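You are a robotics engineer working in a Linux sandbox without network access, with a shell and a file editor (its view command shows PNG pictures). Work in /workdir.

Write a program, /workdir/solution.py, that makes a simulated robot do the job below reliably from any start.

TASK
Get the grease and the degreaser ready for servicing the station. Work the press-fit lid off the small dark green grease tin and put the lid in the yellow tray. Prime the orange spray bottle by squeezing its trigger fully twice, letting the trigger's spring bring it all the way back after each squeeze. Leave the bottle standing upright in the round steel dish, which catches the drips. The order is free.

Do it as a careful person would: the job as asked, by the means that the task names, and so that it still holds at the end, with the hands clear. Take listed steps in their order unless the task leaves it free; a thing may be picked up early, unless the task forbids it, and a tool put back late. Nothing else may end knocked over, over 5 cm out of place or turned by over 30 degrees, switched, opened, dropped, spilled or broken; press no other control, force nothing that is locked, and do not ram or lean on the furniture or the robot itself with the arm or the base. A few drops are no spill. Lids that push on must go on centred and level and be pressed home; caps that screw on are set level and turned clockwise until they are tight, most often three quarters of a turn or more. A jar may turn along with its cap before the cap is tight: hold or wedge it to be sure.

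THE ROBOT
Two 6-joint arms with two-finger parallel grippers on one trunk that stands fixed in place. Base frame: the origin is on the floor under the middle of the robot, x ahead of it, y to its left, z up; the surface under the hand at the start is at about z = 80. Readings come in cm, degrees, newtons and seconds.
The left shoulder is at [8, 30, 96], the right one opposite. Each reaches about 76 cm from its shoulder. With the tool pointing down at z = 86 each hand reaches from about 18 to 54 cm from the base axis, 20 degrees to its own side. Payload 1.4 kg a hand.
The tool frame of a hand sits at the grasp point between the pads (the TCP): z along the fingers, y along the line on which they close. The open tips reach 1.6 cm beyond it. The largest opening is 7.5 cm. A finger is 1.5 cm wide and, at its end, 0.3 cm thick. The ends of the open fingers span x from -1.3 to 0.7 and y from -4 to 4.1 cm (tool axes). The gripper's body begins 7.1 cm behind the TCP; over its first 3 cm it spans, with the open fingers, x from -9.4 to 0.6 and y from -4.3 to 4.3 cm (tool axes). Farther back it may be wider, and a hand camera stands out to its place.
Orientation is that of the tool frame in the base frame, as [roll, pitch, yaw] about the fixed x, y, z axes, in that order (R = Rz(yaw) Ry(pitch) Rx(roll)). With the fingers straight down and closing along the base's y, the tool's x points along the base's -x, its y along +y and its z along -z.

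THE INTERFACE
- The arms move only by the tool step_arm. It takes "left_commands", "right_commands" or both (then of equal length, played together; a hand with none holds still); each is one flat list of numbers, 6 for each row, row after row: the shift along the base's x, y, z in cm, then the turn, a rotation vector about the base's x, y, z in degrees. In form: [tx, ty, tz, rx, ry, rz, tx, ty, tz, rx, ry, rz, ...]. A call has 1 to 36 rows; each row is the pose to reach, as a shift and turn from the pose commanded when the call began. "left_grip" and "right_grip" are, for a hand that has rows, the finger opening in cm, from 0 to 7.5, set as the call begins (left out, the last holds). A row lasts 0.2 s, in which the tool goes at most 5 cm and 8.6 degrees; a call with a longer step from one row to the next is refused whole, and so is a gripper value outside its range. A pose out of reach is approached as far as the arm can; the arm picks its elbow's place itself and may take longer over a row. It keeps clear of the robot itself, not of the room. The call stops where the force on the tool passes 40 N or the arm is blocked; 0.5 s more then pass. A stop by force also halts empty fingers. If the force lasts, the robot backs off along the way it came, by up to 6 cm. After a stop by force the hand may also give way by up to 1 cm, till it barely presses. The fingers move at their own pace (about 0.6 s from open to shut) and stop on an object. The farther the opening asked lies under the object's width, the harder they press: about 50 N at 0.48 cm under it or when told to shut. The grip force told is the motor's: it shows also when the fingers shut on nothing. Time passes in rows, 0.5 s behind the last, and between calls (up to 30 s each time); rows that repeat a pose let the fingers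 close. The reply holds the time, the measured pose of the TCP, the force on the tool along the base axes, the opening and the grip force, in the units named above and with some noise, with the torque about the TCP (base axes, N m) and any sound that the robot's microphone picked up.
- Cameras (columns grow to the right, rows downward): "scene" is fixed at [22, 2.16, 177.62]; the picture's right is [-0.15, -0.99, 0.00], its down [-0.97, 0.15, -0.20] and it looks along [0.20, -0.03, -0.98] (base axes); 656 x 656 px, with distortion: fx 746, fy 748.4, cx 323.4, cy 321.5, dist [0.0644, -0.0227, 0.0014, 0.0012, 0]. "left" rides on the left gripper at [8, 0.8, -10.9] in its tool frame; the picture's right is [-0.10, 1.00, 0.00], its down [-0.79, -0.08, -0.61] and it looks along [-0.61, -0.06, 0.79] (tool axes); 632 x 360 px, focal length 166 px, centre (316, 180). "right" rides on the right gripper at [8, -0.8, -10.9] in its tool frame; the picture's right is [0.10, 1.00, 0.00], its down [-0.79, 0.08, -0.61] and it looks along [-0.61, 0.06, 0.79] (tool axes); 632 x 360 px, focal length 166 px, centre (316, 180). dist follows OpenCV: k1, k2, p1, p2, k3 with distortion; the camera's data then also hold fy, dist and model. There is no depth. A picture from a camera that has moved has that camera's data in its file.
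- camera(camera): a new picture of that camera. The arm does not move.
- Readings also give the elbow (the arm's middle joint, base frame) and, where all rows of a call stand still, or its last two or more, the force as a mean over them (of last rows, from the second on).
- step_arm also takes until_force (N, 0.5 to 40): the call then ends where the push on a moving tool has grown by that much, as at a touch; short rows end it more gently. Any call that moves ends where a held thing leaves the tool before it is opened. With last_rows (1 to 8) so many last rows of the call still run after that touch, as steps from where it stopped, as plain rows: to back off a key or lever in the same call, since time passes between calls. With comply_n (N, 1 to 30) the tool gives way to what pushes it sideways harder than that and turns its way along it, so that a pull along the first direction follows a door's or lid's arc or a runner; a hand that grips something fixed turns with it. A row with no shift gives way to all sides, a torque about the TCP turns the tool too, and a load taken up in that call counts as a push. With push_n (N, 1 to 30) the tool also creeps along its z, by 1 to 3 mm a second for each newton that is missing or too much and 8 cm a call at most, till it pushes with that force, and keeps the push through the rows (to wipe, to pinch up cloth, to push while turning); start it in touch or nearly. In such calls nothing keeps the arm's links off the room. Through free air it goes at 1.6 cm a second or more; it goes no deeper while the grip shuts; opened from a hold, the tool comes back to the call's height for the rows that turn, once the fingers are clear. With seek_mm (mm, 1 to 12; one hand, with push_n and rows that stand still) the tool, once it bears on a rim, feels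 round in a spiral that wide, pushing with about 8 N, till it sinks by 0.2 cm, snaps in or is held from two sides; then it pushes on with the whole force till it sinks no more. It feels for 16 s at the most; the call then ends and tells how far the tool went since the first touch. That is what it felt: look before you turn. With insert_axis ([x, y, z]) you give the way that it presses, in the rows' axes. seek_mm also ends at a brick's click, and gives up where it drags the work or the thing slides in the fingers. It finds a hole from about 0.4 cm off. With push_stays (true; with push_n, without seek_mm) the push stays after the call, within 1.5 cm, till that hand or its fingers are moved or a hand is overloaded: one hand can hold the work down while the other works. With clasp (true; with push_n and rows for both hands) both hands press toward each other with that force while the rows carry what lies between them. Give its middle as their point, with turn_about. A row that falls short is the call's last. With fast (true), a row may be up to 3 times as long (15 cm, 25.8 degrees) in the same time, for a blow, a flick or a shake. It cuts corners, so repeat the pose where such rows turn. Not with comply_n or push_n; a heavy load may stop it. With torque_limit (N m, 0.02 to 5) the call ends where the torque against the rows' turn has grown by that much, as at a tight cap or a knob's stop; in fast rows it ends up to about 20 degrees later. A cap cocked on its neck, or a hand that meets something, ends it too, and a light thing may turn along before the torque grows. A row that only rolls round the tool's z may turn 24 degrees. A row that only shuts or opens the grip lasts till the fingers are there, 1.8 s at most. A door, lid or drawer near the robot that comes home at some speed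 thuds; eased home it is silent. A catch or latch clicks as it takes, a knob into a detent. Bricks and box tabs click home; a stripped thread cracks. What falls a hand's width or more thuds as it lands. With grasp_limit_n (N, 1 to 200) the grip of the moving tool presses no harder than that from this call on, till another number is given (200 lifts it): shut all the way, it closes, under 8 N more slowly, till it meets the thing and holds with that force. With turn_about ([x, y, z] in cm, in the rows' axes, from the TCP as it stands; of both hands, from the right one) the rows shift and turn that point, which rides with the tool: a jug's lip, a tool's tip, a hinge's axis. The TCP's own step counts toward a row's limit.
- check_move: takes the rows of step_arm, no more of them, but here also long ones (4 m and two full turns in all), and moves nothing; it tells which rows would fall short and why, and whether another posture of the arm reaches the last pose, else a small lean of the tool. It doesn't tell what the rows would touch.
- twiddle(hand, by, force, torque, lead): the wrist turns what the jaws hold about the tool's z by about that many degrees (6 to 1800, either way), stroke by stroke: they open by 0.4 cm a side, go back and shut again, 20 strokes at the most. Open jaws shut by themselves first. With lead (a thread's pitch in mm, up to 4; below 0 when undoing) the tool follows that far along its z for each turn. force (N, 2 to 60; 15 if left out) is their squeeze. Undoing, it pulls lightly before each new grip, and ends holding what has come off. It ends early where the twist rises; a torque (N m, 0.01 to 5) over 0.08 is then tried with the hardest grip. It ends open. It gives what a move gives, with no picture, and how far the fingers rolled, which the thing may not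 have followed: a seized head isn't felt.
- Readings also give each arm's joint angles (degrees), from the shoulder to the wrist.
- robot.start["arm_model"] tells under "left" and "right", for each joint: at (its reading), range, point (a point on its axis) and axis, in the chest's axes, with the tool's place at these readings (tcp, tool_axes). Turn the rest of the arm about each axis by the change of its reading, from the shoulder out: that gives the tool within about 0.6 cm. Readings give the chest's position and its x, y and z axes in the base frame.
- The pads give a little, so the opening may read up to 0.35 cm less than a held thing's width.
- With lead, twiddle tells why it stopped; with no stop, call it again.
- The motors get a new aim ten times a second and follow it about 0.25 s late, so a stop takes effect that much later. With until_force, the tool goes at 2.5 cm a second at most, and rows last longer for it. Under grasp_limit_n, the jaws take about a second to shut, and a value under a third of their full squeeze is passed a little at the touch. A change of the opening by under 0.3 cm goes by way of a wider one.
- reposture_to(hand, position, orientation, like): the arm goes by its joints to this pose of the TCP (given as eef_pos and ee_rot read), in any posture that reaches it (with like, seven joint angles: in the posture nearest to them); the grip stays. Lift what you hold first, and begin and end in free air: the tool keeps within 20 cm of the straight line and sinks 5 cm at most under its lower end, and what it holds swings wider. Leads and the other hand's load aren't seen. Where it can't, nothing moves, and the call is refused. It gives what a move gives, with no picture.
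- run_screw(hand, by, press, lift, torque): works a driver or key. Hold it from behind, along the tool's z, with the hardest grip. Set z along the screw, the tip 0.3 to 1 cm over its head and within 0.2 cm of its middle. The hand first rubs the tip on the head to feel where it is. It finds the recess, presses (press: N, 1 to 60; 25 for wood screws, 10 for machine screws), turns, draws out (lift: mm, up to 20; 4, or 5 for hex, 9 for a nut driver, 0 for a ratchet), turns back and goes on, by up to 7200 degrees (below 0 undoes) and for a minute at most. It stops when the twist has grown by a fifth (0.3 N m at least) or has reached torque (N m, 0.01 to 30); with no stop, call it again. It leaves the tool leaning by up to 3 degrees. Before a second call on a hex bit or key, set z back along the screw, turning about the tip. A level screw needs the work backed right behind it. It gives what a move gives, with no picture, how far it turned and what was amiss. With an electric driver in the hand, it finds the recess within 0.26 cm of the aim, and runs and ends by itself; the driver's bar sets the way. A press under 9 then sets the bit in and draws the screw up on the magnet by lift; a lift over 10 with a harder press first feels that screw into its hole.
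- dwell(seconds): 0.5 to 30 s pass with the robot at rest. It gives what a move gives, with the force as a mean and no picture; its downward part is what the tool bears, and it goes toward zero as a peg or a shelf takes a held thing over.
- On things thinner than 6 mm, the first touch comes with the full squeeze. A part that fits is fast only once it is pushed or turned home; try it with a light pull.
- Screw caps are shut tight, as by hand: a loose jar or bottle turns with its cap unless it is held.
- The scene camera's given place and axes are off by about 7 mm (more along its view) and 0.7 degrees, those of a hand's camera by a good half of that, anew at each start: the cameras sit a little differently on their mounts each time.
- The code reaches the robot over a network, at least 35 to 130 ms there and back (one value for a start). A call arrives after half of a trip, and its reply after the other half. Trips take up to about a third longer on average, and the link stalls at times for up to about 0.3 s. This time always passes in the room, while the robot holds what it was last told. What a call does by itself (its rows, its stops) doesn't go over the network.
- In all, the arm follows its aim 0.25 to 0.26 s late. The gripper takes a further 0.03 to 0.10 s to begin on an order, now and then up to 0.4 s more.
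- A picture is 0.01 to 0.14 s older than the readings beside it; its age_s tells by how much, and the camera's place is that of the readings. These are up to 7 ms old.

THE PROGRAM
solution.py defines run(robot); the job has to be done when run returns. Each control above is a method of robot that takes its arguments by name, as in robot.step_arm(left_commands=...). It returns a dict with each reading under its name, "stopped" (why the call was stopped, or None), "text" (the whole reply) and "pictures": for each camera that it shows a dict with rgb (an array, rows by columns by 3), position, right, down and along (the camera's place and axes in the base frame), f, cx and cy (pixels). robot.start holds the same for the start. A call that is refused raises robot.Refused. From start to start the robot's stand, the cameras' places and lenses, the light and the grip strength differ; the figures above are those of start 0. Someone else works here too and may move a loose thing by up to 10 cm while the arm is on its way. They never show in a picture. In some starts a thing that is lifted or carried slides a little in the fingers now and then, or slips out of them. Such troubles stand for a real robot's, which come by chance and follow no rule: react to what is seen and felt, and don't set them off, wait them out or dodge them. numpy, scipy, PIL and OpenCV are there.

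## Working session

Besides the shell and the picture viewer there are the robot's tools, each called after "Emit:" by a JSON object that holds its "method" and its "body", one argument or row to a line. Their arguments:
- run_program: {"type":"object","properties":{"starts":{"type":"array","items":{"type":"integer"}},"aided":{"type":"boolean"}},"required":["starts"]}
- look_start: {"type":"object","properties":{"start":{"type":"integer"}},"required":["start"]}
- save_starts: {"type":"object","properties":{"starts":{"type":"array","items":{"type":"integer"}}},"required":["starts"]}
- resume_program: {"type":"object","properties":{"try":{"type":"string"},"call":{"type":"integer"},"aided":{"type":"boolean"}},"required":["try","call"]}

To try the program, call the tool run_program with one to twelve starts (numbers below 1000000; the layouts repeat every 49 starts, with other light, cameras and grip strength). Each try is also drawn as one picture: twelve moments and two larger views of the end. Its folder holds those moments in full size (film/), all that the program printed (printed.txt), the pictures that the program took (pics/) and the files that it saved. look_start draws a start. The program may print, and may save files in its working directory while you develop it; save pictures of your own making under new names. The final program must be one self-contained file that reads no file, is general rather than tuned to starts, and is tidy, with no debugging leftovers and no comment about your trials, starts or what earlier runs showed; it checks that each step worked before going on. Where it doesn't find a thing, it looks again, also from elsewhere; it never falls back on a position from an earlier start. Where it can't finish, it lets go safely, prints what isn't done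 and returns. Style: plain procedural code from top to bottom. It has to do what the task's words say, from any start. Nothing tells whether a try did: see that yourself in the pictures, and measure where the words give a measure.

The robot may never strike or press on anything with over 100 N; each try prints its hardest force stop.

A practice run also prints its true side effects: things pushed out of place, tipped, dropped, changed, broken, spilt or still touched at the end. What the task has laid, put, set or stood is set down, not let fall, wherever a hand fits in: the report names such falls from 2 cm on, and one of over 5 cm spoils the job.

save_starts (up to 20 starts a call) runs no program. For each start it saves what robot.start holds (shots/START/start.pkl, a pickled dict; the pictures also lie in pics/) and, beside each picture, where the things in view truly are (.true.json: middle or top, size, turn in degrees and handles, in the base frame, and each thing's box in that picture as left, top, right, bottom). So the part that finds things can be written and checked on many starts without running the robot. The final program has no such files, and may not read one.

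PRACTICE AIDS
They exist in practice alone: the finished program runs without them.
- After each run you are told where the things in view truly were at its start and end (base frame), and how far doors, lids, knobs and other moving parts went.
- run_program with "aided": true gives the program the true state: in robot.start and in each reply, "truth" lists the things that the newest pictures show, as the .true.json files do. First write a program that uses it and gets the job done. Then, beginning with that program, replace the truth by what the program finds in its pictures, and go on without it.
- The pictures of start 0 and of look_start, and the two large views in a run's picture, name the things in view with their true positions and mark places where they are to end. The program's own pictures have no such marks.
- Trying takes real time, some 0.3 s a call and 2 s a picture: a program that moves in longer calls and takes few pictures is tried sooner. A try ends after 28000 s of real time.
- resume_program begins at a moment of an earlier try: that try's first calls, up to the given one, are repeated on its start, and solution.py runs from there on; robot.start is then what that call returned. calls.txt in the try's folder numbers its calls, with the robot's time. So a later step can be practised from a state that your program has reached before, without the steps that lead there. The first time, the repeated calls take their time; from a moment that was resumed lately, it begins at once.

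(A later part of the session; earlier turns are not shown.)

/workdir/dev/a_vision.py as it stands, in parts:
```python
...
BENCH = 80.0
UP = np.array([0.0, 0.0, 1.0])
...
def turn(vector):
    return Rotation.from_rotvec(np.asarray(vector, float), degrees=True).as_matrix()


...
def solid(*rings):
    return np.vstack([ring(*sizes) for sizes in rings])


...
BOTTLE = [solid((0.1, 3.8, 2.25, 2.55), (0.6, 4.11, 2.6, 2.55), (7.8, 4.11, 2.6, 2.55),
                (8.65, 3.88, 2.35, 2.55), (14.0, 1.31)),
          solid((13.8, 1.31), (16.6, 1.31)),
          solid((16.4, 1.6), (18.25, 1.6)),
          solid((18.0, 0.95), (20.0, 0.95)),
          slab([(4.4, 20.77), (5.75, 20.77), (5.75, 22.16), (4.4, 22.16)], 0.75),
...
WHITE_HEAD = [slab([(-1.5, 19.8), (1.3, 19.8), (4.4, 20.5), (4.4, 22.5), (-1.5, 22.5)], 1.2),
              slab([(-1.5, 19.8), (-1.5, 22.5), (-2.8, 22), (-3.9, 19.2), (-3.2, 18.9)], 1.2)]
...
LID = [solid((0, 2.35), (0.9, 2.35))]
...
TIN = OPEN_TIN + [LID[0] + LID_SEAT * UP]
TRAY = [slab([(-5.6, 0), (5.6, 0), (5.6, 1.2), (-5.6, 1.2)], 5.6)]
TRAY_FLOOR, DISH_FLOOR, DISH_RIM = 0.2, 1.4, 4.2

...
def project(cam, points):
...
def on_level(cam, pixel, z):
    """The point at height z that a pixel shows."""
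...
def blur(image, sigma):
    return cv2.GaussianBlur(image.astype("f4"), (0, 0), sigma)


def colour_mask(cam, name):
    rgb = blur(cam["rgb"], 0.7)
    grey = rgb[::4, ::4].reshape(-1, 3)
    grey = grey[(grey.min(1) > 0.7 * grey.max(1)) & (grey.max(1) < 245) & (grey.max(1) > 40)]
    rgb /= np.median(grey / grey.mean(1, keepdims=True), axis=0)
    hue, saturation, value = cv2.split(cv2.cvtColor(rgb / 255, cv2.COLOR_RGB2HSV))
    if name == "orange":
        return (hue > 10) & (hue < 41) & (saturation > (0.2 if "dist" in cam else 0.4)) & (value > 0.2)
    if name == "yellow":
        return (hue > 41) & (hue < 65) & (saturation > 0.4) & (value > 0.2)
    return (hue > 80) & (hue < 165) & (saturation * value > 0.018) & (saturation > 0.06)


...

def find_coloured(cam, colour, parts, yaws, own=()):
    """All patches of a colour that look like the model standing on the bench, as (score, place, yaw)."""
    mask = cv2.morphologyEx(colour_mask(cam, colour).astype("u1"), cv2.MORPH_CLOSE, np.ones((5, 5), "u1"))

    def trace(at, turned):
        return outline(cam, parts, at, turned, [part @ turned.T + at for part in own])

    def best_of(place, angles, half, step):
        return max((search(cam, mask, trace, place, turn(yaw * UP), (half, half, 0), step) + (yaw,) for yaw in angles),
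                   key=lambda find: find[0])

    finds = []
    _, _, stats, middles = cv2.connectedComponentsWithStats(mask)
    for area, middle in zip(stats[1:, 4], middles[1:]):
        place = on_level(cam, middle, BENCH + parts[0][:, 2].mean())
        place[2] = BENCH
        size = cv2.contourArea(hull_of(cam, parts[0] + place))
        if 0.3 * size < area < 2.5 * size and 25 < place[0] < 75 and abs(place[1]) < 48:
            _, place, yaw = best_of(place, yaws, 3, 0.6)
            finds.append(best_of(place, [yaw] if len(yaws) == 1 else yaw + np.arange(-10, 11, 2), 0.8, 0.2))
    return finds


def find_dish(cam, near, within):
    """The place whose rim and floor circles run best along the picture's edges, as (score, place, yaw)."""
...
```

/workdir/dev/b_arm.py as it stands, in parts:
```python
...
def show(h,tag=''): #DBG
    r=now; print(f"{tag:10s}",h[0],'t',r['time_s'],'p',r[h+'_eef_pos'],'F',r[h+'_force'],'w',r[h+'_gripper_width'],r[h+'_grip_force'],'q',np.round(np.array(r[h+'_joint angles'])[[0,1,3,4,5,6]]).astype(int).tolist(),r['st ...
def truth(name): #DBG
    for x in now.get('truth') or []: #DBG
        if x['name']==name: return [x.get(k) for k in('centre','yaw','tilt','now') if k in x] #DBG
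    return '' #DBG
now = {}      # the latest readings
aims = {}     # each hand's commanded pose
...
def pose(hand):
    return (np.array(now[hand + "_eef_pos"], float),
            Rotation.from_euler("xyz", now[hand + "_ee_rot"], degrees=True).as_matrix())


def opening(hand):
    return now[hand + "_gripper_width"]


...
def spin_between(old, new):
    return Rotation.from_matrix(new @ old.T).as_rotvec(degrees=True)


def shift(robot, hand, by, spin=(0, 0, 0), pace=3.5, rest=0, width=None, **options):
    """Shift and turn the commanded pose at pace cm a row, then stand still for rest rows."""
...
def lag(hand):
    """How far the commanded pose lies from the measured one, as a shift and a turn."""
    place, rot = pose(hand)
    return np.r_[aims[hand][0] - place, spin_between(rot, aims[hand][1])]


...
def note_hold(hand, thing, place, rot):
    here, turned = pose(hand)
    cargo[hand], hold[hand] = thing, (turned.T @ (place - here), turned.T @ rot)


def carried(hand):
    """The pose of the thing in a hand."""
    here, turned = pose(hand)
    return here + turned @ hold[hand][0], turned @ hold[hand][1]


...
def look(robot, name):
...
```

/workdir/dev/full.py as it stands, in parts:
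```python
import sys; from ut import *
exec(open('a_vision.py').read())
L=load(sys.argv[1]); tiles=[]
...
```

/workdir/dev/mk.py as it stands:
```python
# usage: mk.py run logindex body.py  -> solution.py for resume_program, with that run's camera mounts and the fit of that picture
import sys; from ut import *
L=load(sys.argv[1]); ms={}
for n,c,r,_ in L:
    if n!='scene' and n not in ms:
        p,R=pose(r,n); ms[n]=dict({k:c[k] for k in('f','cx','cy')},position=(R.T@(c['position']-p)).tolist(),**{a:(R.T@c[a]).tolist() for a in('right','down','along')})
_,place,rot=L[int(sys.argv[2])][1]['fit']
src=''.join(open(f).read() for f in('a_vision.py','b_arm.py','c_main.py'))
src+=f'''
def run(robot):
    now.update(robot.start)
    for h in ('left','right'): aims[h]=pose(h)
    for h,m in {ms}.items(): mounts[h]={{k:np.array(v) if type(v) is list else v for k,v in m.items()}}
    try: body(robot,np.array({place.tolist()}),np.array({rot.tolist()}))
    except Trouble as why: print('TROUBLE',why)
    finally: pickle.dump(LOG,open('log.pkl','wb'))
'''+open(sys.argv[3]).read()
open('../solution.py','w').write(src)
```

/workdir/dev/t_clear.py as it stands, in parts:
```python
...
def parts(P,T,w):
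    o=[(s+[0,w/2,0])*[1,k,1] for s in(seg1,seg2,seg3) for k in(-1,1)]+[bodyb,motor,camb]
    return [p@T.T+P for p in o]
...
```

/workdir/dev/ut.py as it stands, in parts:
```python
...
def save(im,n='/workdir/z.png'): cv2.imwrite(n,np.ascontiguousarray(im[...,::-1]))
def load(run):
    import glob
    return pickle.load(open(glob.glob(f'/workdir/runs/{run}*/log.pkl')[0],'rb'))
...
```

View /workdir/runs/013_start1/film.png

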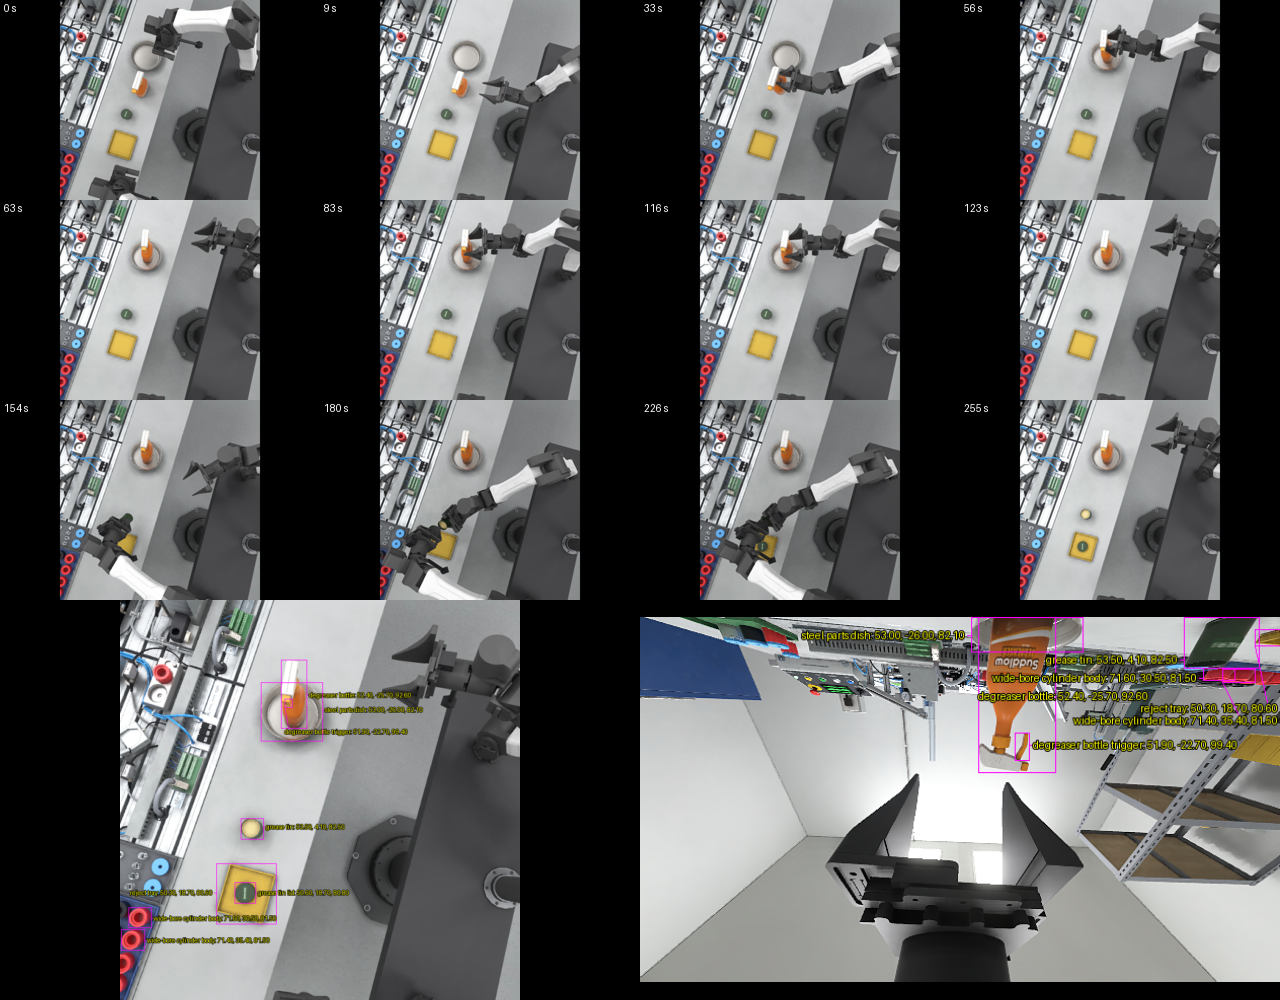

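```bash
cd /workdir/dev; cat > sc.py <<'E'
# crops of scene pictures: sc.py run:idx:x:y ...
import sys; from ut import *
exec(open('a_vision.py').read())
tiles=[]
for a in sys.argv[1:]:
    run,i,x,y,*h=a.split(':'); n,c,r,rgb=load(run)[int(i)]; c=dict(c,rgb=rgb); half=float(h[0]) if h else 90
    ctr=project(c,[float(x),float(y),86.]); s=160/half; A=np.array([[s,0,160-s*ctr[0]],[0,s,160-s*ctr[1]]])
    im=cv2.warpAffine(rgb,A,(320,320),flags=cv2.INTER_CUBIC); cv2.putText(im,a,(3,14),0,.45,(0,0,255),1); tiles.append(im)
while len(tiles)%4: tiles.append(tiles[0]*0)
save(np.vstack([np.hstack(tiles[k:k+4]) for k in range(0,len(tiles),4)]))
E
python3 - <<'E'
from ut import *
for r in ('013_start1','013_start3','013_start6'): print(r,[i for i,l in enumerate(load(r)) if l[0]=='scene'])
E
python3 sc.py 013_start5:21:52:-22 013_start2:11:48:-24 013_start4:17:52:-17 013_start4:12:52:-17 013_start1:-1:52:11 013_start3:-1:57:16 013_start6:-1:47:16 013_start6:-1:47:-21
```

```text
013_start1 [0, 1, 2, 10, 12, 16, 17, 18, 19, 33, 34, 35, 48, 50, 64]
013_start3 [0, 1, 2, 10, 12, 16, 17, 18, 19, 30, 31, 32, 48, 50, 64]
013_start6 [0, 1, 2, 11, 13, 17, 18, 19, 20, 30, 31, 32, 46, 48, 60]
```

View /workdir/z.png

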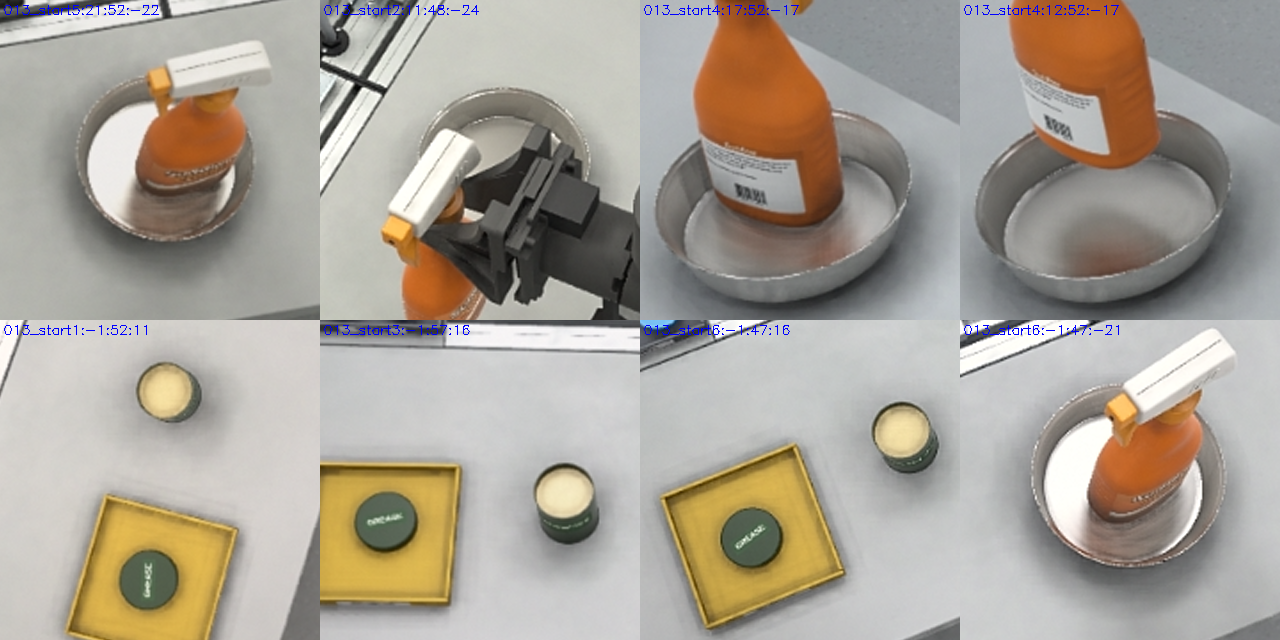

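```bash
cd /workdir; tail -9 runs/013_start4/calls.txt | cut -c1-200; grep -n "200" runs/013_start6/calls.txt | grep grasp_limit | cut -c1-200; cd dev
cat > e8.py <<'E'

def both(robot,l,r,n=2,**o):
    k=np.arange(1,n+1)[:,None]/n
    now.update(robot.step_arm(left_commands=(k*l).ravel().tolist(),right_commands=(k*r).ravel().tolist(),**o))
    for h,c in(('left',l),('right',r)): aims[h]=aims[h][0]+c[:3],turn(c[3:])@aims[h][1]
def body(robot,place,rot):
    ax=rot[:,2]; P={h:pose(h) for h in aims}
    for h in aims: note_hold(h,'tin',place,rot)
    for i in range(16):
        cl=np.r_[0.4*ax,0,0,0]; cr=np.r_[-0.4*ax,0,0,0]
        if MODE!='plain':
            cr[3:]=np.clip(0.7*spin_between(pose('right')[1],P['right'][1]),-4,4); cl[3:]=np.clip(0.7*spin_between(pose('left')[1],P['left'][1]),-4,4)
        both(robot,cl,cr)
        (a,A),(b,B)=carried('left'),carried('right')
        print(i,'gap',(a-b)@rot,'rel',spin_between(A,B)@rot,'lagL',lag('left')[:3]@rot,'FL',now['left_force']@rot,'FR',now['right_force']@rot,opening('left'),opening('right'),now['left_grip_force'],'pop' in now['text'],now['stopped'])
        if 'pop' in now['text'] or now['stopped']: break
MODE='stiff'
E
python3 mk.py 013_start4 50 e8.py
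```

```text
150 177.6 s camera
151 179.3 s step_arm
152 180.6 s step_arm
153 181.8 s step_arm
154 182.9 s step_arm
155 184.1 s step_arm
156 185.3 s step_arm
157 187.4 s step_arm
158 187.4 s camera
```

Emit:
{"method": "resume_program", "body": {
  "try": "013_start4",
  "call": 152
}}

```text
start 4: the program ran to its end; ended at 188 s after 8 calls; force stops 0; side effects: grease tin tipped; grease tin was pushed out of place; grease tin is still touched; grease tin/lid is still touched; picture: runs/014_start4/film.png
truly, at the start (base frame, cm): grease tin middle [53.2, 14.0, 82.5], turned -90.0 degrees; degreaser bottle trigger middle [50.2, 3.9, 98.0], turned to -0.0 degrees (shut 0.0, open 20.0); degreaser bottle middle [50.2, 0.8, 91.2], turned -90.0 degrees; parts dish top [53.0, -16.0, 81.4], turned -90.0 degrees; reject tray middle [51.0, 28.0, 80.6], turned -90.0 degrees; steel parts dish middle [53.0, -16.0, 82.1], turned -90.0 degrees; grease tin lid middle [53.2, 14.0, 84.8], turned -90.0 degrees; spare end cap middle [71.5, 28.7, 80.7], turned -90.0 degrees; wide-bore cylinder body middle [71.4, 45.4, 81.5], turned -136.0 degrees; tray of spare parts middle [76.5, 31.2, 80.6], turned -90.0 degrees; wide-bore cylinder body middle [71.5, 50.7, 81.5], turned 46.0 degrees; tray of empty bodies middle [76.5, 48.0, 80.6], turned -90.0 degrees; wide plastic piston middle [81.4, 33.7, 81.2], turned -90.0 degrees; narrow-bore cylinder body middle [76.7, 50.5, 81.5], turned -116.0 degrees; wide-bore cylinder body middle [81.4, 40.5, 81.5], turned -115.0 degrees
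truly, at the end (base frame, cm): grease tin middle [51.6, 14.5, 85.7], turned -111.0 degrees; degreaser bottle trigger middle [50.9, -13.7, 99.4], turned to -0.0 degrees (shut 0.0, open 20.0); degreaser bottle middle [51.5, -16.8, 92.6], turned -78.0 degrees; parts dish top [53.0, -16.0, 81.4], turned -90.0 degrees; grease tin lid middle [52.6, 18.3, 91.9], turned -110.0 degrees; reject tray middle [51.0, 28.0, 80.6], turned -90.0 degrees; spare end cap middle [71.5, 28.7, 80.7], turned -90.0 degrees; spare end cap middle [71.5, 33.7, 80.7], turned -90.0 degrees; steel parts dish middle [53.0, -16.0, 82.1], turned -90.0 degrees; tray of spare parts middle [76.5, 31.2, 80.6], turned -90.0 degrees; narrow-bore cylinder body middle [76.6, 40.3, 81.5], turned -42.0 degrees; wide-bore cylinder body middle [81.4, 40.5, 81.5], turned -115.0 degrees; height probe middle [91.0, 37.0, 89.7], slid to 0.0 (shut 0.0, open 6.4)
truly, parts that move: degreaser bottle trigger turns from 0 (shut) to 20 (open) degrees: -0 at the start, -0 to 20 on the way, -0 at the end; spring feeder slide slides from 0 (shut) to 66 (open) mm: 0 at the start, 0 to 0 on the way, 0 at the end; clamp knob turns from 0 (shut) to 180 (open) degrees: 0 at the start, 0 to 0 on the way, 0 at the end; slotted stop bar slides from 0 (shut) to 40 (open) mm: 0 at the start, 0 to 0 on the way, 0 at the end; height probe slides from 0 (shut) to 64 (open) mm: 0 at the start, 0 to 0 on the way, 0 at the end
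0 gap [-0.14  0.17  0.12] rel [ 0.09  0.09 -0.13] lagL [ 0.07 -0.17  0.29] FL [-5.41 -2.96 -3.22] FR [ 0.46 -0.1   0.55] 4.58 4.33 56.3 False None
1 gap [-0.24  0.13  0.22] rel [ 0.57  0.11 -0.21] lagL [ 0.03 -0.15  0.47] FL [-3.56 -0.73 -2.5 ] FR [1.88 2.58 3.08] 4.58 4.33 56.2 False None
2 gap [-0.34  0.17  0.28] rel [ 0.82 -0.18  0.  ] lagL [ 0.12 -0.21  0.65] FL [-4.21 -2.19 -4.94] FR [-0.24 -2.21  0.36] 4.58 4.33 55.7 False None
3 gap [-0.38  0.16  0.34] rel [ 0.88 -0.28 -0.09] lagL [ 0.18 -0.22  0.89] FL [ 2.27  1.2  -4.46] FR [ 0.22 -0.56  1.64] 4.58 4.33 56.3 False None
4 gap [-0.46  0.17  0.36] rel [ 1.03 -0.64 -0.33] lagL [ 0.31 -0.26  1.19] FL [-4.2  -2.27 -6.32] FR [-0.31 -0.91  1.06] 4.58 4.33 55.6 False None
5 gap [-0.49  0.17  0.39] rel [ 1.46 -0.73 -0.07] lagL [ 0.31 -0.29  1.28] FL [-3.22 -2.28 -4.87] FR [0.1  2.54 3.36] 4.58 4.33 55.9 False None
6 gap [-0.52  0.17  0.49] rel [ 1.6  -0.74  0.19] lagL [ 0.34 -0.27  1.38] FL [-0.78 -0.97 -5.22] FR [-1.55 -1.85  2.22] 4.58 4.33 56.3 False None
7 gap [0.02 0.44 5.19] rel [-4.55  1.44  0.04] lagL [ 0.31 -0.47  0.67] FL [-4.29 -1.55 -3.8 ] FR [-0.48 -1.03  0.31] 4.58 4.34 56.4 True None
```

```bash
cd /workdir/dev; cat > e9.py <<'E'

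def body(robot,place,rot):
    ax=rot[:,2]; P={h:pose(h) for h in aims}
    for h in aims: note_hold(h,'tin',place,rot)
    for i in range(9):
        shift(robot,'left',1.5*carried('left')[1][:,2],pace=.5)
        (a,A),(b,B)=carried('left'),carried('right')
        print(i,'gap',(a-b)@rot,'rel',spin_between(A,B)@rot,'lagL',lag('left')[:3]@rot,'FL',now['left_force']@rot,'FR',now['right_force']@rot,opening('left'),opening('right'),now['left_grip_force'],'pop' in now['text'],now['stopped'])
        if 'pop' in now['text'] or now['stopped']: break
E
python3 mk.py 013_start4 50 e9.py
```

```text
(no output)
```

Emit:
{"method": "resume_program", "body": {
  "try": "013_start4",
  "call": 152
}}

```text
start 4: the program ran to its end; ended at 187 s after 5 calls; force stops 0; side effects: grease tin tipped; grease tin was pushed out of place; grease tin is still touched; picture: runs/015_start4/film.png
truly, at the start (base frame, cm): grease tin middle [53.2, 14.0, 82.5], turned -90.0 degrees; degreaser bottle trigger middle [50.2, 3.9, 98.0], turned to -0.0 degrees (shut 0.0, open 20.0); degreaser bottle middle [50.2, 0.8, 91.2], turned -90.0 degrees; parts dish top [53.0, -16.0, 81.4], turned -90.0 degrees; reject tray middle [51.0, 28.0, 80.6], turned -90.0 degrees; steel parts dish middle [53.0, -16.0, 82.1], turned -90.0 degrees; grease tin lid middle [53.2, 14.0, 84.8], turned -90.0 degrees; spare end cap middle [71.5, 28.7, 80.7], turned -90.0 degrees; wide-bore cylinder body middle [71.4, 45.4, 81.5], turned -136.0 degrees; tray of spare parts middle [76.5, 31.2, 80.6], turned -90.0 degrees; wide-bore cylinder body middle [71.5, 50.7, 81.5], turned 46.0 degrees; tray of empty bodies middle [76.5, 48.0, 80.6], turned -90.0 degrees; wide plastic piston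 middle [81.4, 33.7, 81.2], turned -90.0 degrees; narrow-bore cylinder body middle [76.7, 50.5, 81.5], turned -116.0 degrees; wide-bore cylinder body middle [81.4, 40.5, 81.5], turned -115.0 degrees
truly, at the end (base frame, cm): grease tin middle [51.8, 16.4, 88.9], turned -113.0 degrees; degreaser bottle trigger middle [50.9, -13.7, 99.4], turned to -0.0 degrees (shut 0.0, open 20.0); degreaser bottle middle [51.5, -16.8, 92.6], turned -78.0 degrees; parts dish top [53.0, -16.0, 81.4], turned -90.0 degrees; grease tin lid middle [52.1, 17.8, 90.7], turned -110.0 degrees; reject tray middle [51.0, 28.0, 80.6], turned -90.0 degrees; spare end cap middle [71.5, 28.7, 80.7], turned -90.0 degrees; spare end cap middle [71.5, 33.7, 80.7], turned -90.0 degrees; upper coils middle [76.2, 27.5, 81.7], slid to 0.0 (shut 0.0, open 0.8); coil spring middle [76.2, 27.5, 80.9], turned 76.0 degrees; upper coils middle [76.7, 30.0, 81.7], slid to 0.0 (shut 0.0, open 0.8); coil spring middle [76.7, 30.0, 80.9], turned -173.0 degrees; upper coils middle [76.5, 32.5, 81.7], slid to 0.0 (shut 0.0, open 0.8); tray of spare parts middle [76.5, 31.2, 80.6], turned -90.0 degrees; coil spring middle [76.5, 32.5, 80.9], turned -12.0 degrees; wide-bore cylinder body middle [71.6, 40.5, 81.5], turned 82.0 degrees
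truly, parts that move: degreaser bottle trigger turns from 0 (shut) to 20 (open) degrees: -0 at the start, -0 to -0 on the way, -0 at the end; upper coils slides from 0 (shut) to 8 (open) mm: 0 at the start, 0 to 0 on the way, 0 at the end
0 gap [-0.28  0.21  0.28] rel [ 0.18  0.06 -0.22] lagL [ 0.1  -0.2   0.75] FL [-2.79 -0.58 -4.39] FR [-0.44 -1.95 -0.15] 4.58 4.33 56.3 False None
1 gap [-0.4   0.12  0.35] rel [ 1.83 -0.92 -0.03] lagL [ 0.06 -0.22  0.96] FL [-7.24 -2.91 -6.24] FR [-0.13 -1.37  0.14] 4.58 4.33 56.2 False None
2 gap [-0.62  0.08  0.43] rel [ 3.58 -1.94 -0.31] lagL [ 0.25 -0.29  1.4 ] FL [-8.81 -4.81 -8.61] FR [-1.83  0.63  1.06] 4.58 4.32 56.7 False None
3 gap [-0.75 -0.01  0.53] rel [ 5.49 -2.87 -0.71] lagL [ 0.35 -0.24  1.76] FL [-7.23 -3.21 -9.19] FR [0.37 1.69 2.64] 4.58 4.32 56.6 False None
note       l t 187.3 p [52.88, 20.76, 96.42] F [0.4, -0.3, 0.3] w 0.0 43.8 q [-2, 40, 63, 59, 46, -20] stopped in row 3 (left hand): the held thing left the tool; the commanded pose is now the measured one ['stopped in row 3 (left hand): the held thing left the tool; the commanded pose is now the measured one']
TROUBLE the left arm was stopped: stopped in row 3 (left hand): the held thing left the tool; the commanded pose is now the measured one
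```

```bash
cd /workdir/dev; sed -i 's/cl=np.r_\[0.4\*ax,0,0,0\]; cr=np.r_\[-0.4\*ax,0,0,0\]/cl=np.r_[1.0*ax,0,0,0]; cr=np.zeros(6)/' e8.py; python3 mk.py 013_start4 50 e8.py
```

```text
(no output)
```

Emit:
{"method": "resume_program", "body": {
  "try": "013_start4",
  "call": 152
}}

```text
start 4: the program ran to its end; ended at 185 s after 5 calls; force stops 0; side effects: grease tin tipped; grease tin was pushed out of place; grease tin is still touched; grease tin/lid is still touched; picture: runs/016_start4/film.png
truly, at the start (base frame, cm): grease tin middle [53.2, 14.0, 82.5], turned -90.0 degrees; degreaser bottle trigger middle [50.2, 3.9, 98.0], turned to -0.0 degrees (shut 0.0, open 20.0); degreaser bottle middle [50.2, 0.8, 91.2], turned -90.0 degrees; parts dish top [53.0, -16.0, 81.4], turned -90.0 degrees; reject tray middle [51.0, 28.0, 80.6], turned -90.0 degrees; steel parts dish middle [53.0, -16.0, 82.1], turned -90.0 degrees; grease tin lid middle [53.2, 14.0, 84.8], turned -90.0 degrees; spare end cap middle [71.5, 28.7, 80.7], turned -90.0 degrees; wide-bore cylinder body middle [71.4, 45.4, 81.5], turned -136.0 degrees; tray of spare parts middle [76.5, 31.2, 80.6], turned -90.0 degrees; wide-bore cylinder body middle [71.5, 50.7, 81.5], turned 46.0 degrees; tray of empty bodies middle [76.5, 48.0, 80.6], turned -90.0 degrees; wide plastic piston middle [81.4, 33.7, 81.2], turned -90.0 degrees; narrow-bore cylinder body middle [76.7, 50.5, 81.5], turned -116.0 degrees; wide-bore cylinder body middle [81.4, 40.5, 81.5], turned -115.0 degrees
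truly, at the end (base frame, cm): grease tin middle [51.7, 15.9, 87.6], turned -110.0 degrees; degreaser bottle trigger middle [50.9, -13.7, 99.4], turned to -0.0 degrees (shut 0.0, open 20.0); degreaser bottle middle [51.5, -16.8, 92.6], turned -78.0 degrees; parts dish top [53.0, -16.0, 81.4], turned -90.0 degrees; grease tin lid middle [53.0, 19.1, 94.1], turned -110.0 degrees; reject tray middle [51.0, 28.0, 80.6], turned -90.0 degrees; spare end cap middle [71.5, 28.7, 80.7], turned -90.0 degrees; spare end cap middle [71.5, 33.7, 80.7], turned -90.0 degrees; upper coils middle [76.2, 27.5, 81.7], slid to 0.0 (shut 0.0, open 0.8); coil spring middle [76.2, 27.5, 80.9], turned 76.0 degrees; upper coils middle [76.7, 30.0, 81.7], slid to 0.0 (shut 0.0, open 0.8); coil spring middle [76.7, 30.0, 80.9], turned -173.0 degrees; upper coils middle [76.5, 32.5, 81.7], slid to 0.0 (shut 0.0, open 0.8); tray of spare parts middle [76.5, 31.2, 80.6], turned -90.0 degrees; coil spring middle [76.5, 32.5, 80.9], turned -12.0 degrees; upper coils middle [76.5, 34.9, 81.7], slid to 0.0 (shut 0.0, open 0.8)
truly, parts that move: degreaser bottle trigger turns from 0 (shut) to 20 (open) degrees: -0 at the start, -0 to -0 on the way, -0 at the end; upper coils slides from 0 (shut) to 8 (open) mm: 0 at the start, 0 to 0 on the way, 0 at the end
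0 gap [-0.09  0.18  0.17] rel [-0.01  0.07 -0.2 ] lagL [ 0.07 -0.19  0.54] FL [-3.25 -0.72 -3.89] FR [-0.67 -2.96 -1.68] 4.58 4.33 56.3 False None
1 gap [-0.21  0.16  0.26] rel [ 0.66 -0.17 -0.15] lagL [ 0.15 -0.22  0.82] FL [-3.28 -0.62 -4.06] FR [-1.74 -5.6  -2.83] 4.58 4.33 56.2 False None
2 gap [-0.34  0.17  0.29] rel [ 0.98 -0.33 -0.14] lagL [ 0.12 -0.17  0.82] FL [-5.36 -2.81 -5.77] FR [-2.54 -2.35 -0.27] 4.58 4.33 56.7 False None
3 gap [-0.5   0.17  0.4 ] rel [ 1.7  -0.73 -0.04] lagL [ 0.32 -0.19  1.08] FL [-6.09 -3.25 -6.24] FR [-0.98 -2.13  1.06] 4.58 4.33 56.3 False None
4 gap [ 0.63 -0.08  5.11] rel [-3.46  1.63  0.74] lagL [-0.07 -0.07  0.08] FL [ 0.92  1.57 -1.52] FR [ 0.34  1.26 -1.1 ] 4.69 4.33 0.3 True None
```

```bash
cd /workdir/dev; python3 - <<'E'
s=open('e8.py').read()
s=s.replace("        print(i,","        if i>3: print(i,").replace("MODE='stiff'","""    for i in range(4):
        look(robot,'scene'); look(robot,'left'); print(truth('grease tin lid'),truth('grease tin'))
        now.update(robot.dwell(seconds=.5)); show('left')
MODE='stiff'""")
open('e8.py','w').write(s)
E
python3 mk.py 013_start4 50 e8.py
```

```text
(no output)
```

Emit:
{"method": "resume_program", "body": {
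  "try": "013_start4",
  "call": 152,
  "aided": true
}}

```text
start 4: the program ran to its end; ended at 190 s after 16 calls; force stops 0; side effects: grease tin tipped; grease tin was pushed out of place; grease tin is still touched; grease tin/lid is still touched; picture: runs/017_start4/film.png
truly, at the start (base frame, cm): grease tin middle [53.2, 14.0, 82.5], turned -90.0 degrees; degreaser bottle trigger middle [50.2, 3.9, 98.0], turned to -0.0 degrees (shut 0.0, open 20.0); degreaser bottle middle [50.2, 0.8, 91.2], turned -90.0 degrees; parts dish top [53.0, -16.0, 81.4], turned -90.0 degrees; reject tray middle [51.0, 28.0, 80.6], turned -90.0 degrees; steel parts dish middle [53.0, -16.0, 82.1], turned -90.0 degrees; grease tin lid middle [53.2, 14.0, 84.8], turned -90.0 degrees; spare end cap middle [71.5, 28.7, 80.7], turned -90.0 degrees; wide-bore cylinder body middle [71.4, 45.4, 81.5], turned -136.0 degrees; tray of spare parts middle [76.5, 31.2, 80.6], turned -90.0 degrees; wide-bore cylinder body middle [71.5, 50.7, 81.5], turned 46.0 degrees; tray of empty bodies middle [76.5, 48.0, 80.6], turned -90.0 degrees; wide plastic piston middle [81.4, 33.7, 81.2], turned -90.0 degrees; narrow-bore cylinder body middle [76.7, 50.5, 81.5], turned -116.0 degrees; wide-bore cylinder body middle [81.4, 40.5, 81.5], turned -115.0 degrees
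truly, at the end (base frame, cm): grease tin middle [51.9, 15.9, 88.1], turned -111.0 degrees; degreaser bottle trigger middle [50.9, -13.7, 99.4], turned to -0.0 degrees (shut 0.0, open 20.0); degreaser bottle middle [51.5, -16.8, 92.6], turned -78.0 degrees; parts dish top [53.0, -16.0, 81.4], turned -90.0 degrees; grease tin lid middle [52.7, 18.6, 93.1], turned -110.0 degrees; reject tray middle [51.0, 28.0, 80.6], turned -90.0 degrees; spare end cap middle [71.5, 28.7, 80.7], turned -90.0 degrees; spare end cap middle [71.5, 33.7, 80.7], turned -90.0 degrees; upper coils middle [76.2, 27.5, 81.7], slid to 0.0 (shut 0.0, open 0.8); coil spring middle [76.2, 27.5, 80.9], turned 76.0 degrees; upper coils middle [76.7, 30.0, 81.7], slid to 0.0 (shut 0.0, open 0.8); coil spring middle [76.7, 30.0, 80.9], turned -173.0 degrees; upper coils middle [76.5, 32.5, 81.7], slid to 0.0 (shut 0.0, open 0.8); tray of spare parts middle [76.5, 31.2, 80.6], turned -90.0 degrees; coil spring middle [76.5, 32.5, 80.9], turned -12.0 degrees; upper coils middle [76.5, 34.9, 81.7], slid to 0.0 (shut 0.0, open 0.8)
truly, parts that move: degreaser bottle trigger turns from 0 (shut) to 20 (open) degrees: -0 at the start, -0 to -0 on the way, -0 at the end; upper coils slides from 0 (shut) to 8 (open) mm: 0 at the start, 0 to 0 on the way, 0 at the end
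[[52.7, 18.6, 93.0], -110.0, 35] [[51.9, 15.9, 88.2], -111.0, 38]
           l t 185.9 p [52.32, 19.04, 93.12] F [-1.5, -0.2, -1.7] w 4.58 56.2 q [0, 38, 73, 48, 45, -16]  
[[52.8, 18.6, 93.0], -110.0, 35] [[51.9, 15.9, 88.1], -111.0, 38]
           l t 187.1 p [52.32, 19.04, 93.13] F [-1.6, -1.2, -1.6] w 4.58 56.3 q [0, 38, 73, 48, 45, -16]  
[[52.8, 18.6, 93.0], -110.0, 35] [[51.9, 15.9, 88.1], -111.0, 38]
           l t 188.4 p [52.33, 19.04, 93.14] F [-1.5, -0.5, -1.9] w 4.58 56.1 q [0, 38, 73, 48, 45, -16]  
[[52.8, 18.6, 93.0], -110.0, 35] [[51.9, 15.9, 88.1], -111.0, 38]
           l t 189.6 p [52.32, 19.06, 93.14] F [-6.2, -1.4, -3.7] w 4.58 56.3 q [0, 38, 73, 48, 45, -16]
```

```bash
cd /workdir/dev; python3 - <<'E'
s=open('a_vision.py').read()
s=s.replace('''        return (hue > 10) & (hue < 41) & (saturation > (0.2 if "dist" in cam else 0.4)) & (value > 0.2)
''','''        saturation *= (hue > 10) & (hue < 41) & (value > 0.2)
        unmirrored = saturation > 0.6 * cv2.dilate(blur(saturation, 1), np.ones((21, 21), "u1"))
        return unmirrored & (saturation > (0.2 if "dist" in cam else 0.4))
    if name == "tan":
        return (hue > 30) & (hue < 62) & (saturation > 0.1) & (saturation < 0.5) & (value > 0.35)
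''')
s=s.replace('''def find_coloured(cam, colour, parts, yaws, own=()):
    """All patches of a colour that look like the model standing on the bench, as (score, place, yaw)."""''','''def find_coloured(cam, colour, parts, yaws=(0,), own=(), level=BENCH):
    """All patches of a colour that look like the model standing at this level, as (score, place, yaw)."""''')
s=s.replace('''on_level(cam, middle, BENCH + parts[0][:, 2].mean())
        place[2] = BENCH''','''on_level(cam, middle, level + parts[0][:, 2].mean())
        place[2] = level''')
s=s.replace('TRAY_FLOOR, DISH_FLOOR, DISH_RIM = 0.2,','GREASE = [solid((4.3, 2.05), (4.5, 2.05))]\nTRAY_FLOOR, DISH_FLOOR, DISH_RIM = 0.35,')
open('a_vision.py','w').write(s)
E
cat > t_sc.py <<'E'
from ut import *; import time,glob,json
exec(open('a_vision.py').read())
def tr(r,n):
    for x in r.get('truth') or []:
        if x['name']==n: return x
for run in ['011']+['013_start%d'%k for k in range(1,7)]:
    L=load(run); seen=[]
    for i,(n,c,r,rgb) in enumerate(L):
        if n!='scene': continue
        b=tr(r,'degreaser bottle'); d=tr(r,'steel parts dish')
        if not b or not d: continue
        key=(round(b['centre'][2]/2),round(b['centre'][1]/6))
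        if key in seen: continue
        seen.append(key)
        c=dict(c,rgb=rgb); z=b['centre'][2]-11.2; t=time.time()
        f=find_coloured(c,'orange',BOTTLE,range(0,360,15),WHITE_HEAD,z); t=time.time()-t
        ds=find_dish(c,d['centre'],13)
        R=turn((b['yaw']+180)*UP); ax=np.array(b['centre'])-0.92*R[:,0]
        if f:
            s,p,y=max(f,key=lambda q:q[0])
            print(run,i,'z %.1f'%z,'s %.2f'%s,'yawerr %4.0f'%(y-b['yaw']-180),'rel err',((p-ds[1])-(ax-d['centre']))[:2],'true rel',(ax-d['centre'])[:2],'dish %.2f'%ds[0],'%.1fs'%t)
        else: print(run,i,'z %.1f'%z,'none')
    n,c,r,rgb=L[-1]; c=dict(c,rgb=rgb)
    if n=='scene':
        for nm,col,m in(('open','tan',GREASE),('lid','green',LID),('tin','green',TIN)):
            print('    ',nm,*['%.2f %s'%(s,p[:2]) for s,p,y in find_coloured(c,col,m)])
E
python3 t_sc.py
```

```text
011 0 z 80.0 s 0.58 yawerr  176 rel err [1.05 0.47] true rel [-2.8  15.88] dish 0.81 1.0s
011 11 z 86.1 s 0.47 yawerr   57 rel err [ 2.61 -1.85] true rel [-2.46 15.88] dish 0.82 0.6s
011 13 z 86.9 s 0.62 yawerr   67 rel err [-3.52  3.95] true rel [ 0.45 -0.62] dish 0.37 0.6s
011 29 z 81.4 s 0.82 yawerr    4 rel err [-0.25  0.33] true rel [ 0.89 -0.9 ] dish 0.60 0.7s
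     open 0.37 [ 52.55 -20.64] 0.34 [ 45.95 -30.16] 0.25 [40.5  16.57]
     lid 0.47 [ 67.68 -44.2 ] 0.51 [69.34 -3.91] 0.67 [50.32  8.77]
     tin 0.51 [ 67.5  -42.06] 0.61 [67.36 -3.63] 0.60 [49.52  9.23]
013_start1 0 z 80.0 s 0.82 yawerr    4 rel err [0.37 0.26] true rel [-2.8  15.88] dish 0.75 0.7s
013_start1 10 z 85.9 s 0.46 yawerr   87 rel err [1.69 0.97] true rel [-2.38 15.98] dish 0.67 0.5s
013_start1 12 z 86.7 s 0.73 yawerr   16 rel err [-0.07  0.78] true rel [ 0.35 -0.02] dish 0.56 0.4s
013_start1 16 z 81.4 s 0.85 yawerr   -1 rel err [0.3  0.03] true rel [-0.41 -1.  ] dish 0.56 0.4s
     open 0.28 [ 50.3  -29.76] 0.42 [ 58.24 -27.54] 0.99 [54.15  4.28] 0.16 [51.3  18.18]
     lid 0.47 [ 73.42 -46.92] 0.50 [74.23 -3.96] 0.99 [51.23 18.98]
     tin 0.57 [ 73.27 -44.66] 0.58 [73.28 -3.71] 0.60 [50.54 18.35]
013_start2 0 z 80.0 s 0.82 yawerr    2 rel err [0.31 0.54] true rel [-2.8  15.88] dish 0.55 0.4s
013_start2 11 z 86.3 s 0.63 yawerr    4 rel err [-2.03  0.86] true rel [-2.93 15.68] dish 0.24 0.4s
     open 0.53 [ 47.95 -30.52] 0.00 [42.56 16.67]
     lid 0.48 [ 66.31 -47.32] 0.46 [68.35 -4.91] 0.77 [48.13  3.35]
     tin 0.49 [ 66.15 -45.2 ] 0.46 [66.38 -5.65] 1.00 [47.19  4.03]
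013_start3 0 z 80.0 s 0.89 yawerr   -2 rel err [-0.12 -0.17] true rel [-2.8  15.88] dish 0.80 0.8s
013_start3 10 z 85.8 none
013_start3 12 z 85.9 s 0.56 yawerr   -4 rel err [-0.34 -0.07] true rel [0.06 0.58] dish 0.42 0.6s
013_start3 16 z 81.4 s 0.77 yawerr   86 rel err [-1.82  1.53] true rel [-0.17  0.09] dish 0.63 0.7s
     open 0.22 [54.96 23.15] 1.00 [56.95 10.14]
     lid 0.92 [55.81 23.86] 0.54 [56.78 10.07]
     tin 0.46 [55.81 23.92]
013_start4 0 z 80.0 s 0.93 yawerr    2 rel err [0.57 1.1 ] true rel [-2.8  15.88] dish 0.70 0.7s
013_start4 10 z 85.8 s 0.86 yawerr    4 rel err [0.69 1.11] true rel [-2.5  15.88] dish 0.70 0.8s
013_start4 12 z 87.0 s 0.79 yawerr    7 rel err [0.16 0.31] true rel [-0.95 -1.32] dish 0.55 0.5s
013_start4 16 z 81.4 s 0.93 yawerr    2 rel err [0.39 0.63] true rel [-0.96 -2.19] dish 0.46 0.5s
     open 0.25 [49.11 23.83]
     lid 0.50 [43.57 11.65] 0.78 [72.85  1.78]
     tin 0.56 [47.09 13.49] 0.78 [74.27  4.19]
013_start5 0 z 80.0 s 0.76 yawerr    4 rel err [0.23 0.84] true rel [-2.8  15.88] dish 0.81 0.8s
013_start5 11 z 86.3 none
013_start5 13 z 86.7 s 0.54 yawerr   50 rel err [0.56 0.66] true rel [-0.22 -0.22] dish 0.42 0.4s
013_start5 20 z 81.4 s 0.86 yawerr    8 rel err [0.58 0.1 ] true rel [-0.32 -1.82] dish 0.57 0.9s
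     open 0.39 [ 57.52 -20.74] 0.00 [47.85 20.24]
     lid 0.46 [ 74.45 -42.27] 0.74 [54.73  7.45]
     tin 0.49 [ 72.83 -42.5 ] 0.59 [72.73 -3.75] 1.00 [53.41  7.43]
013_start6 0 z 80.0 s 0.67 yawerr    4 rel err [0.51 0.5 ] true rel [-2.8  15.88] dish 0.82 0.5s
013_start6 11 z 85.9 none
013_start6 13 z 86.7 s 0.63 yawerr   21 rel err [-0.14  0.46] true rel [ 0.32 -0.12] dish 0.47 0.4s
013_start6 17 z 81.4 s 0.80 yawerr    5 rel err [0.8  0.15] true rel [-0.14 -1.31] dish 0.57 0.4s
     open 0.31 [ 44.73 -26.7 ] 1.00 [48.15  7.79] 0.20 [45.3  20.58]
     lid 0.48 [ 67.72 -43.33] 0.49 [68.99 -3.48] 0.98 [45.72 21.69]
     tin 0.52 [ 67.54 -41.14] 0.53 [67.02 -2.93] 0.54 [45.61 21.75]
```

```bash
cd /workdir/dev; cat > t_m.py <<'E'
from ut import *
exec(open('a_vision.py').read())
rows=[[],[],[]]
for run,i,x,y in (('011',0,45,-5),('013_start6',0,45,-5),('013_start3',16,58,-20),('013_start5',20,52,-22),('013_start3',12,58,-20),('013_start5',13,52,-22)):
    n,c,r,rgb=load(run)[i]; c=dict(c,rgb=rgb)
    f=blur(rgb,.7); g=f[::4,::4].reshape(-1,3); g=g[(g.min(1)>.7*g.max(1))&(g.max(1)<245)&(g.max(1)>40)]; f/=np.median(g/g.mean(1,keepdims=True),axis=0)
    h,s,v=cv2.split(cv2.cvtColor(f/255,cv2.COLOR_RGB2HSV))
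    ctr=project(c,[x,y,94.]); k=105/75; A=np.array([[k,0,105-k*ctr[0]],[0,k,105-k*ctr[1]]])
    for row,im in zip(rows,(rgb,cv2.applyColorMap((255*s*((h>5)&(h<45))).astype('u1'),cv2.COLORMAP_JET)[...,::-1],np.dstack([colour_mask(c,'orange')*255]*3).astype('u1'))): row.append(cv2.warpAffine(np.ascontiguousarray(im),A,(210,210)))
save(np.vstack([np.hstack(r) for r in rows]))
E
python3 t_m.py
```

```text
(no output)
```

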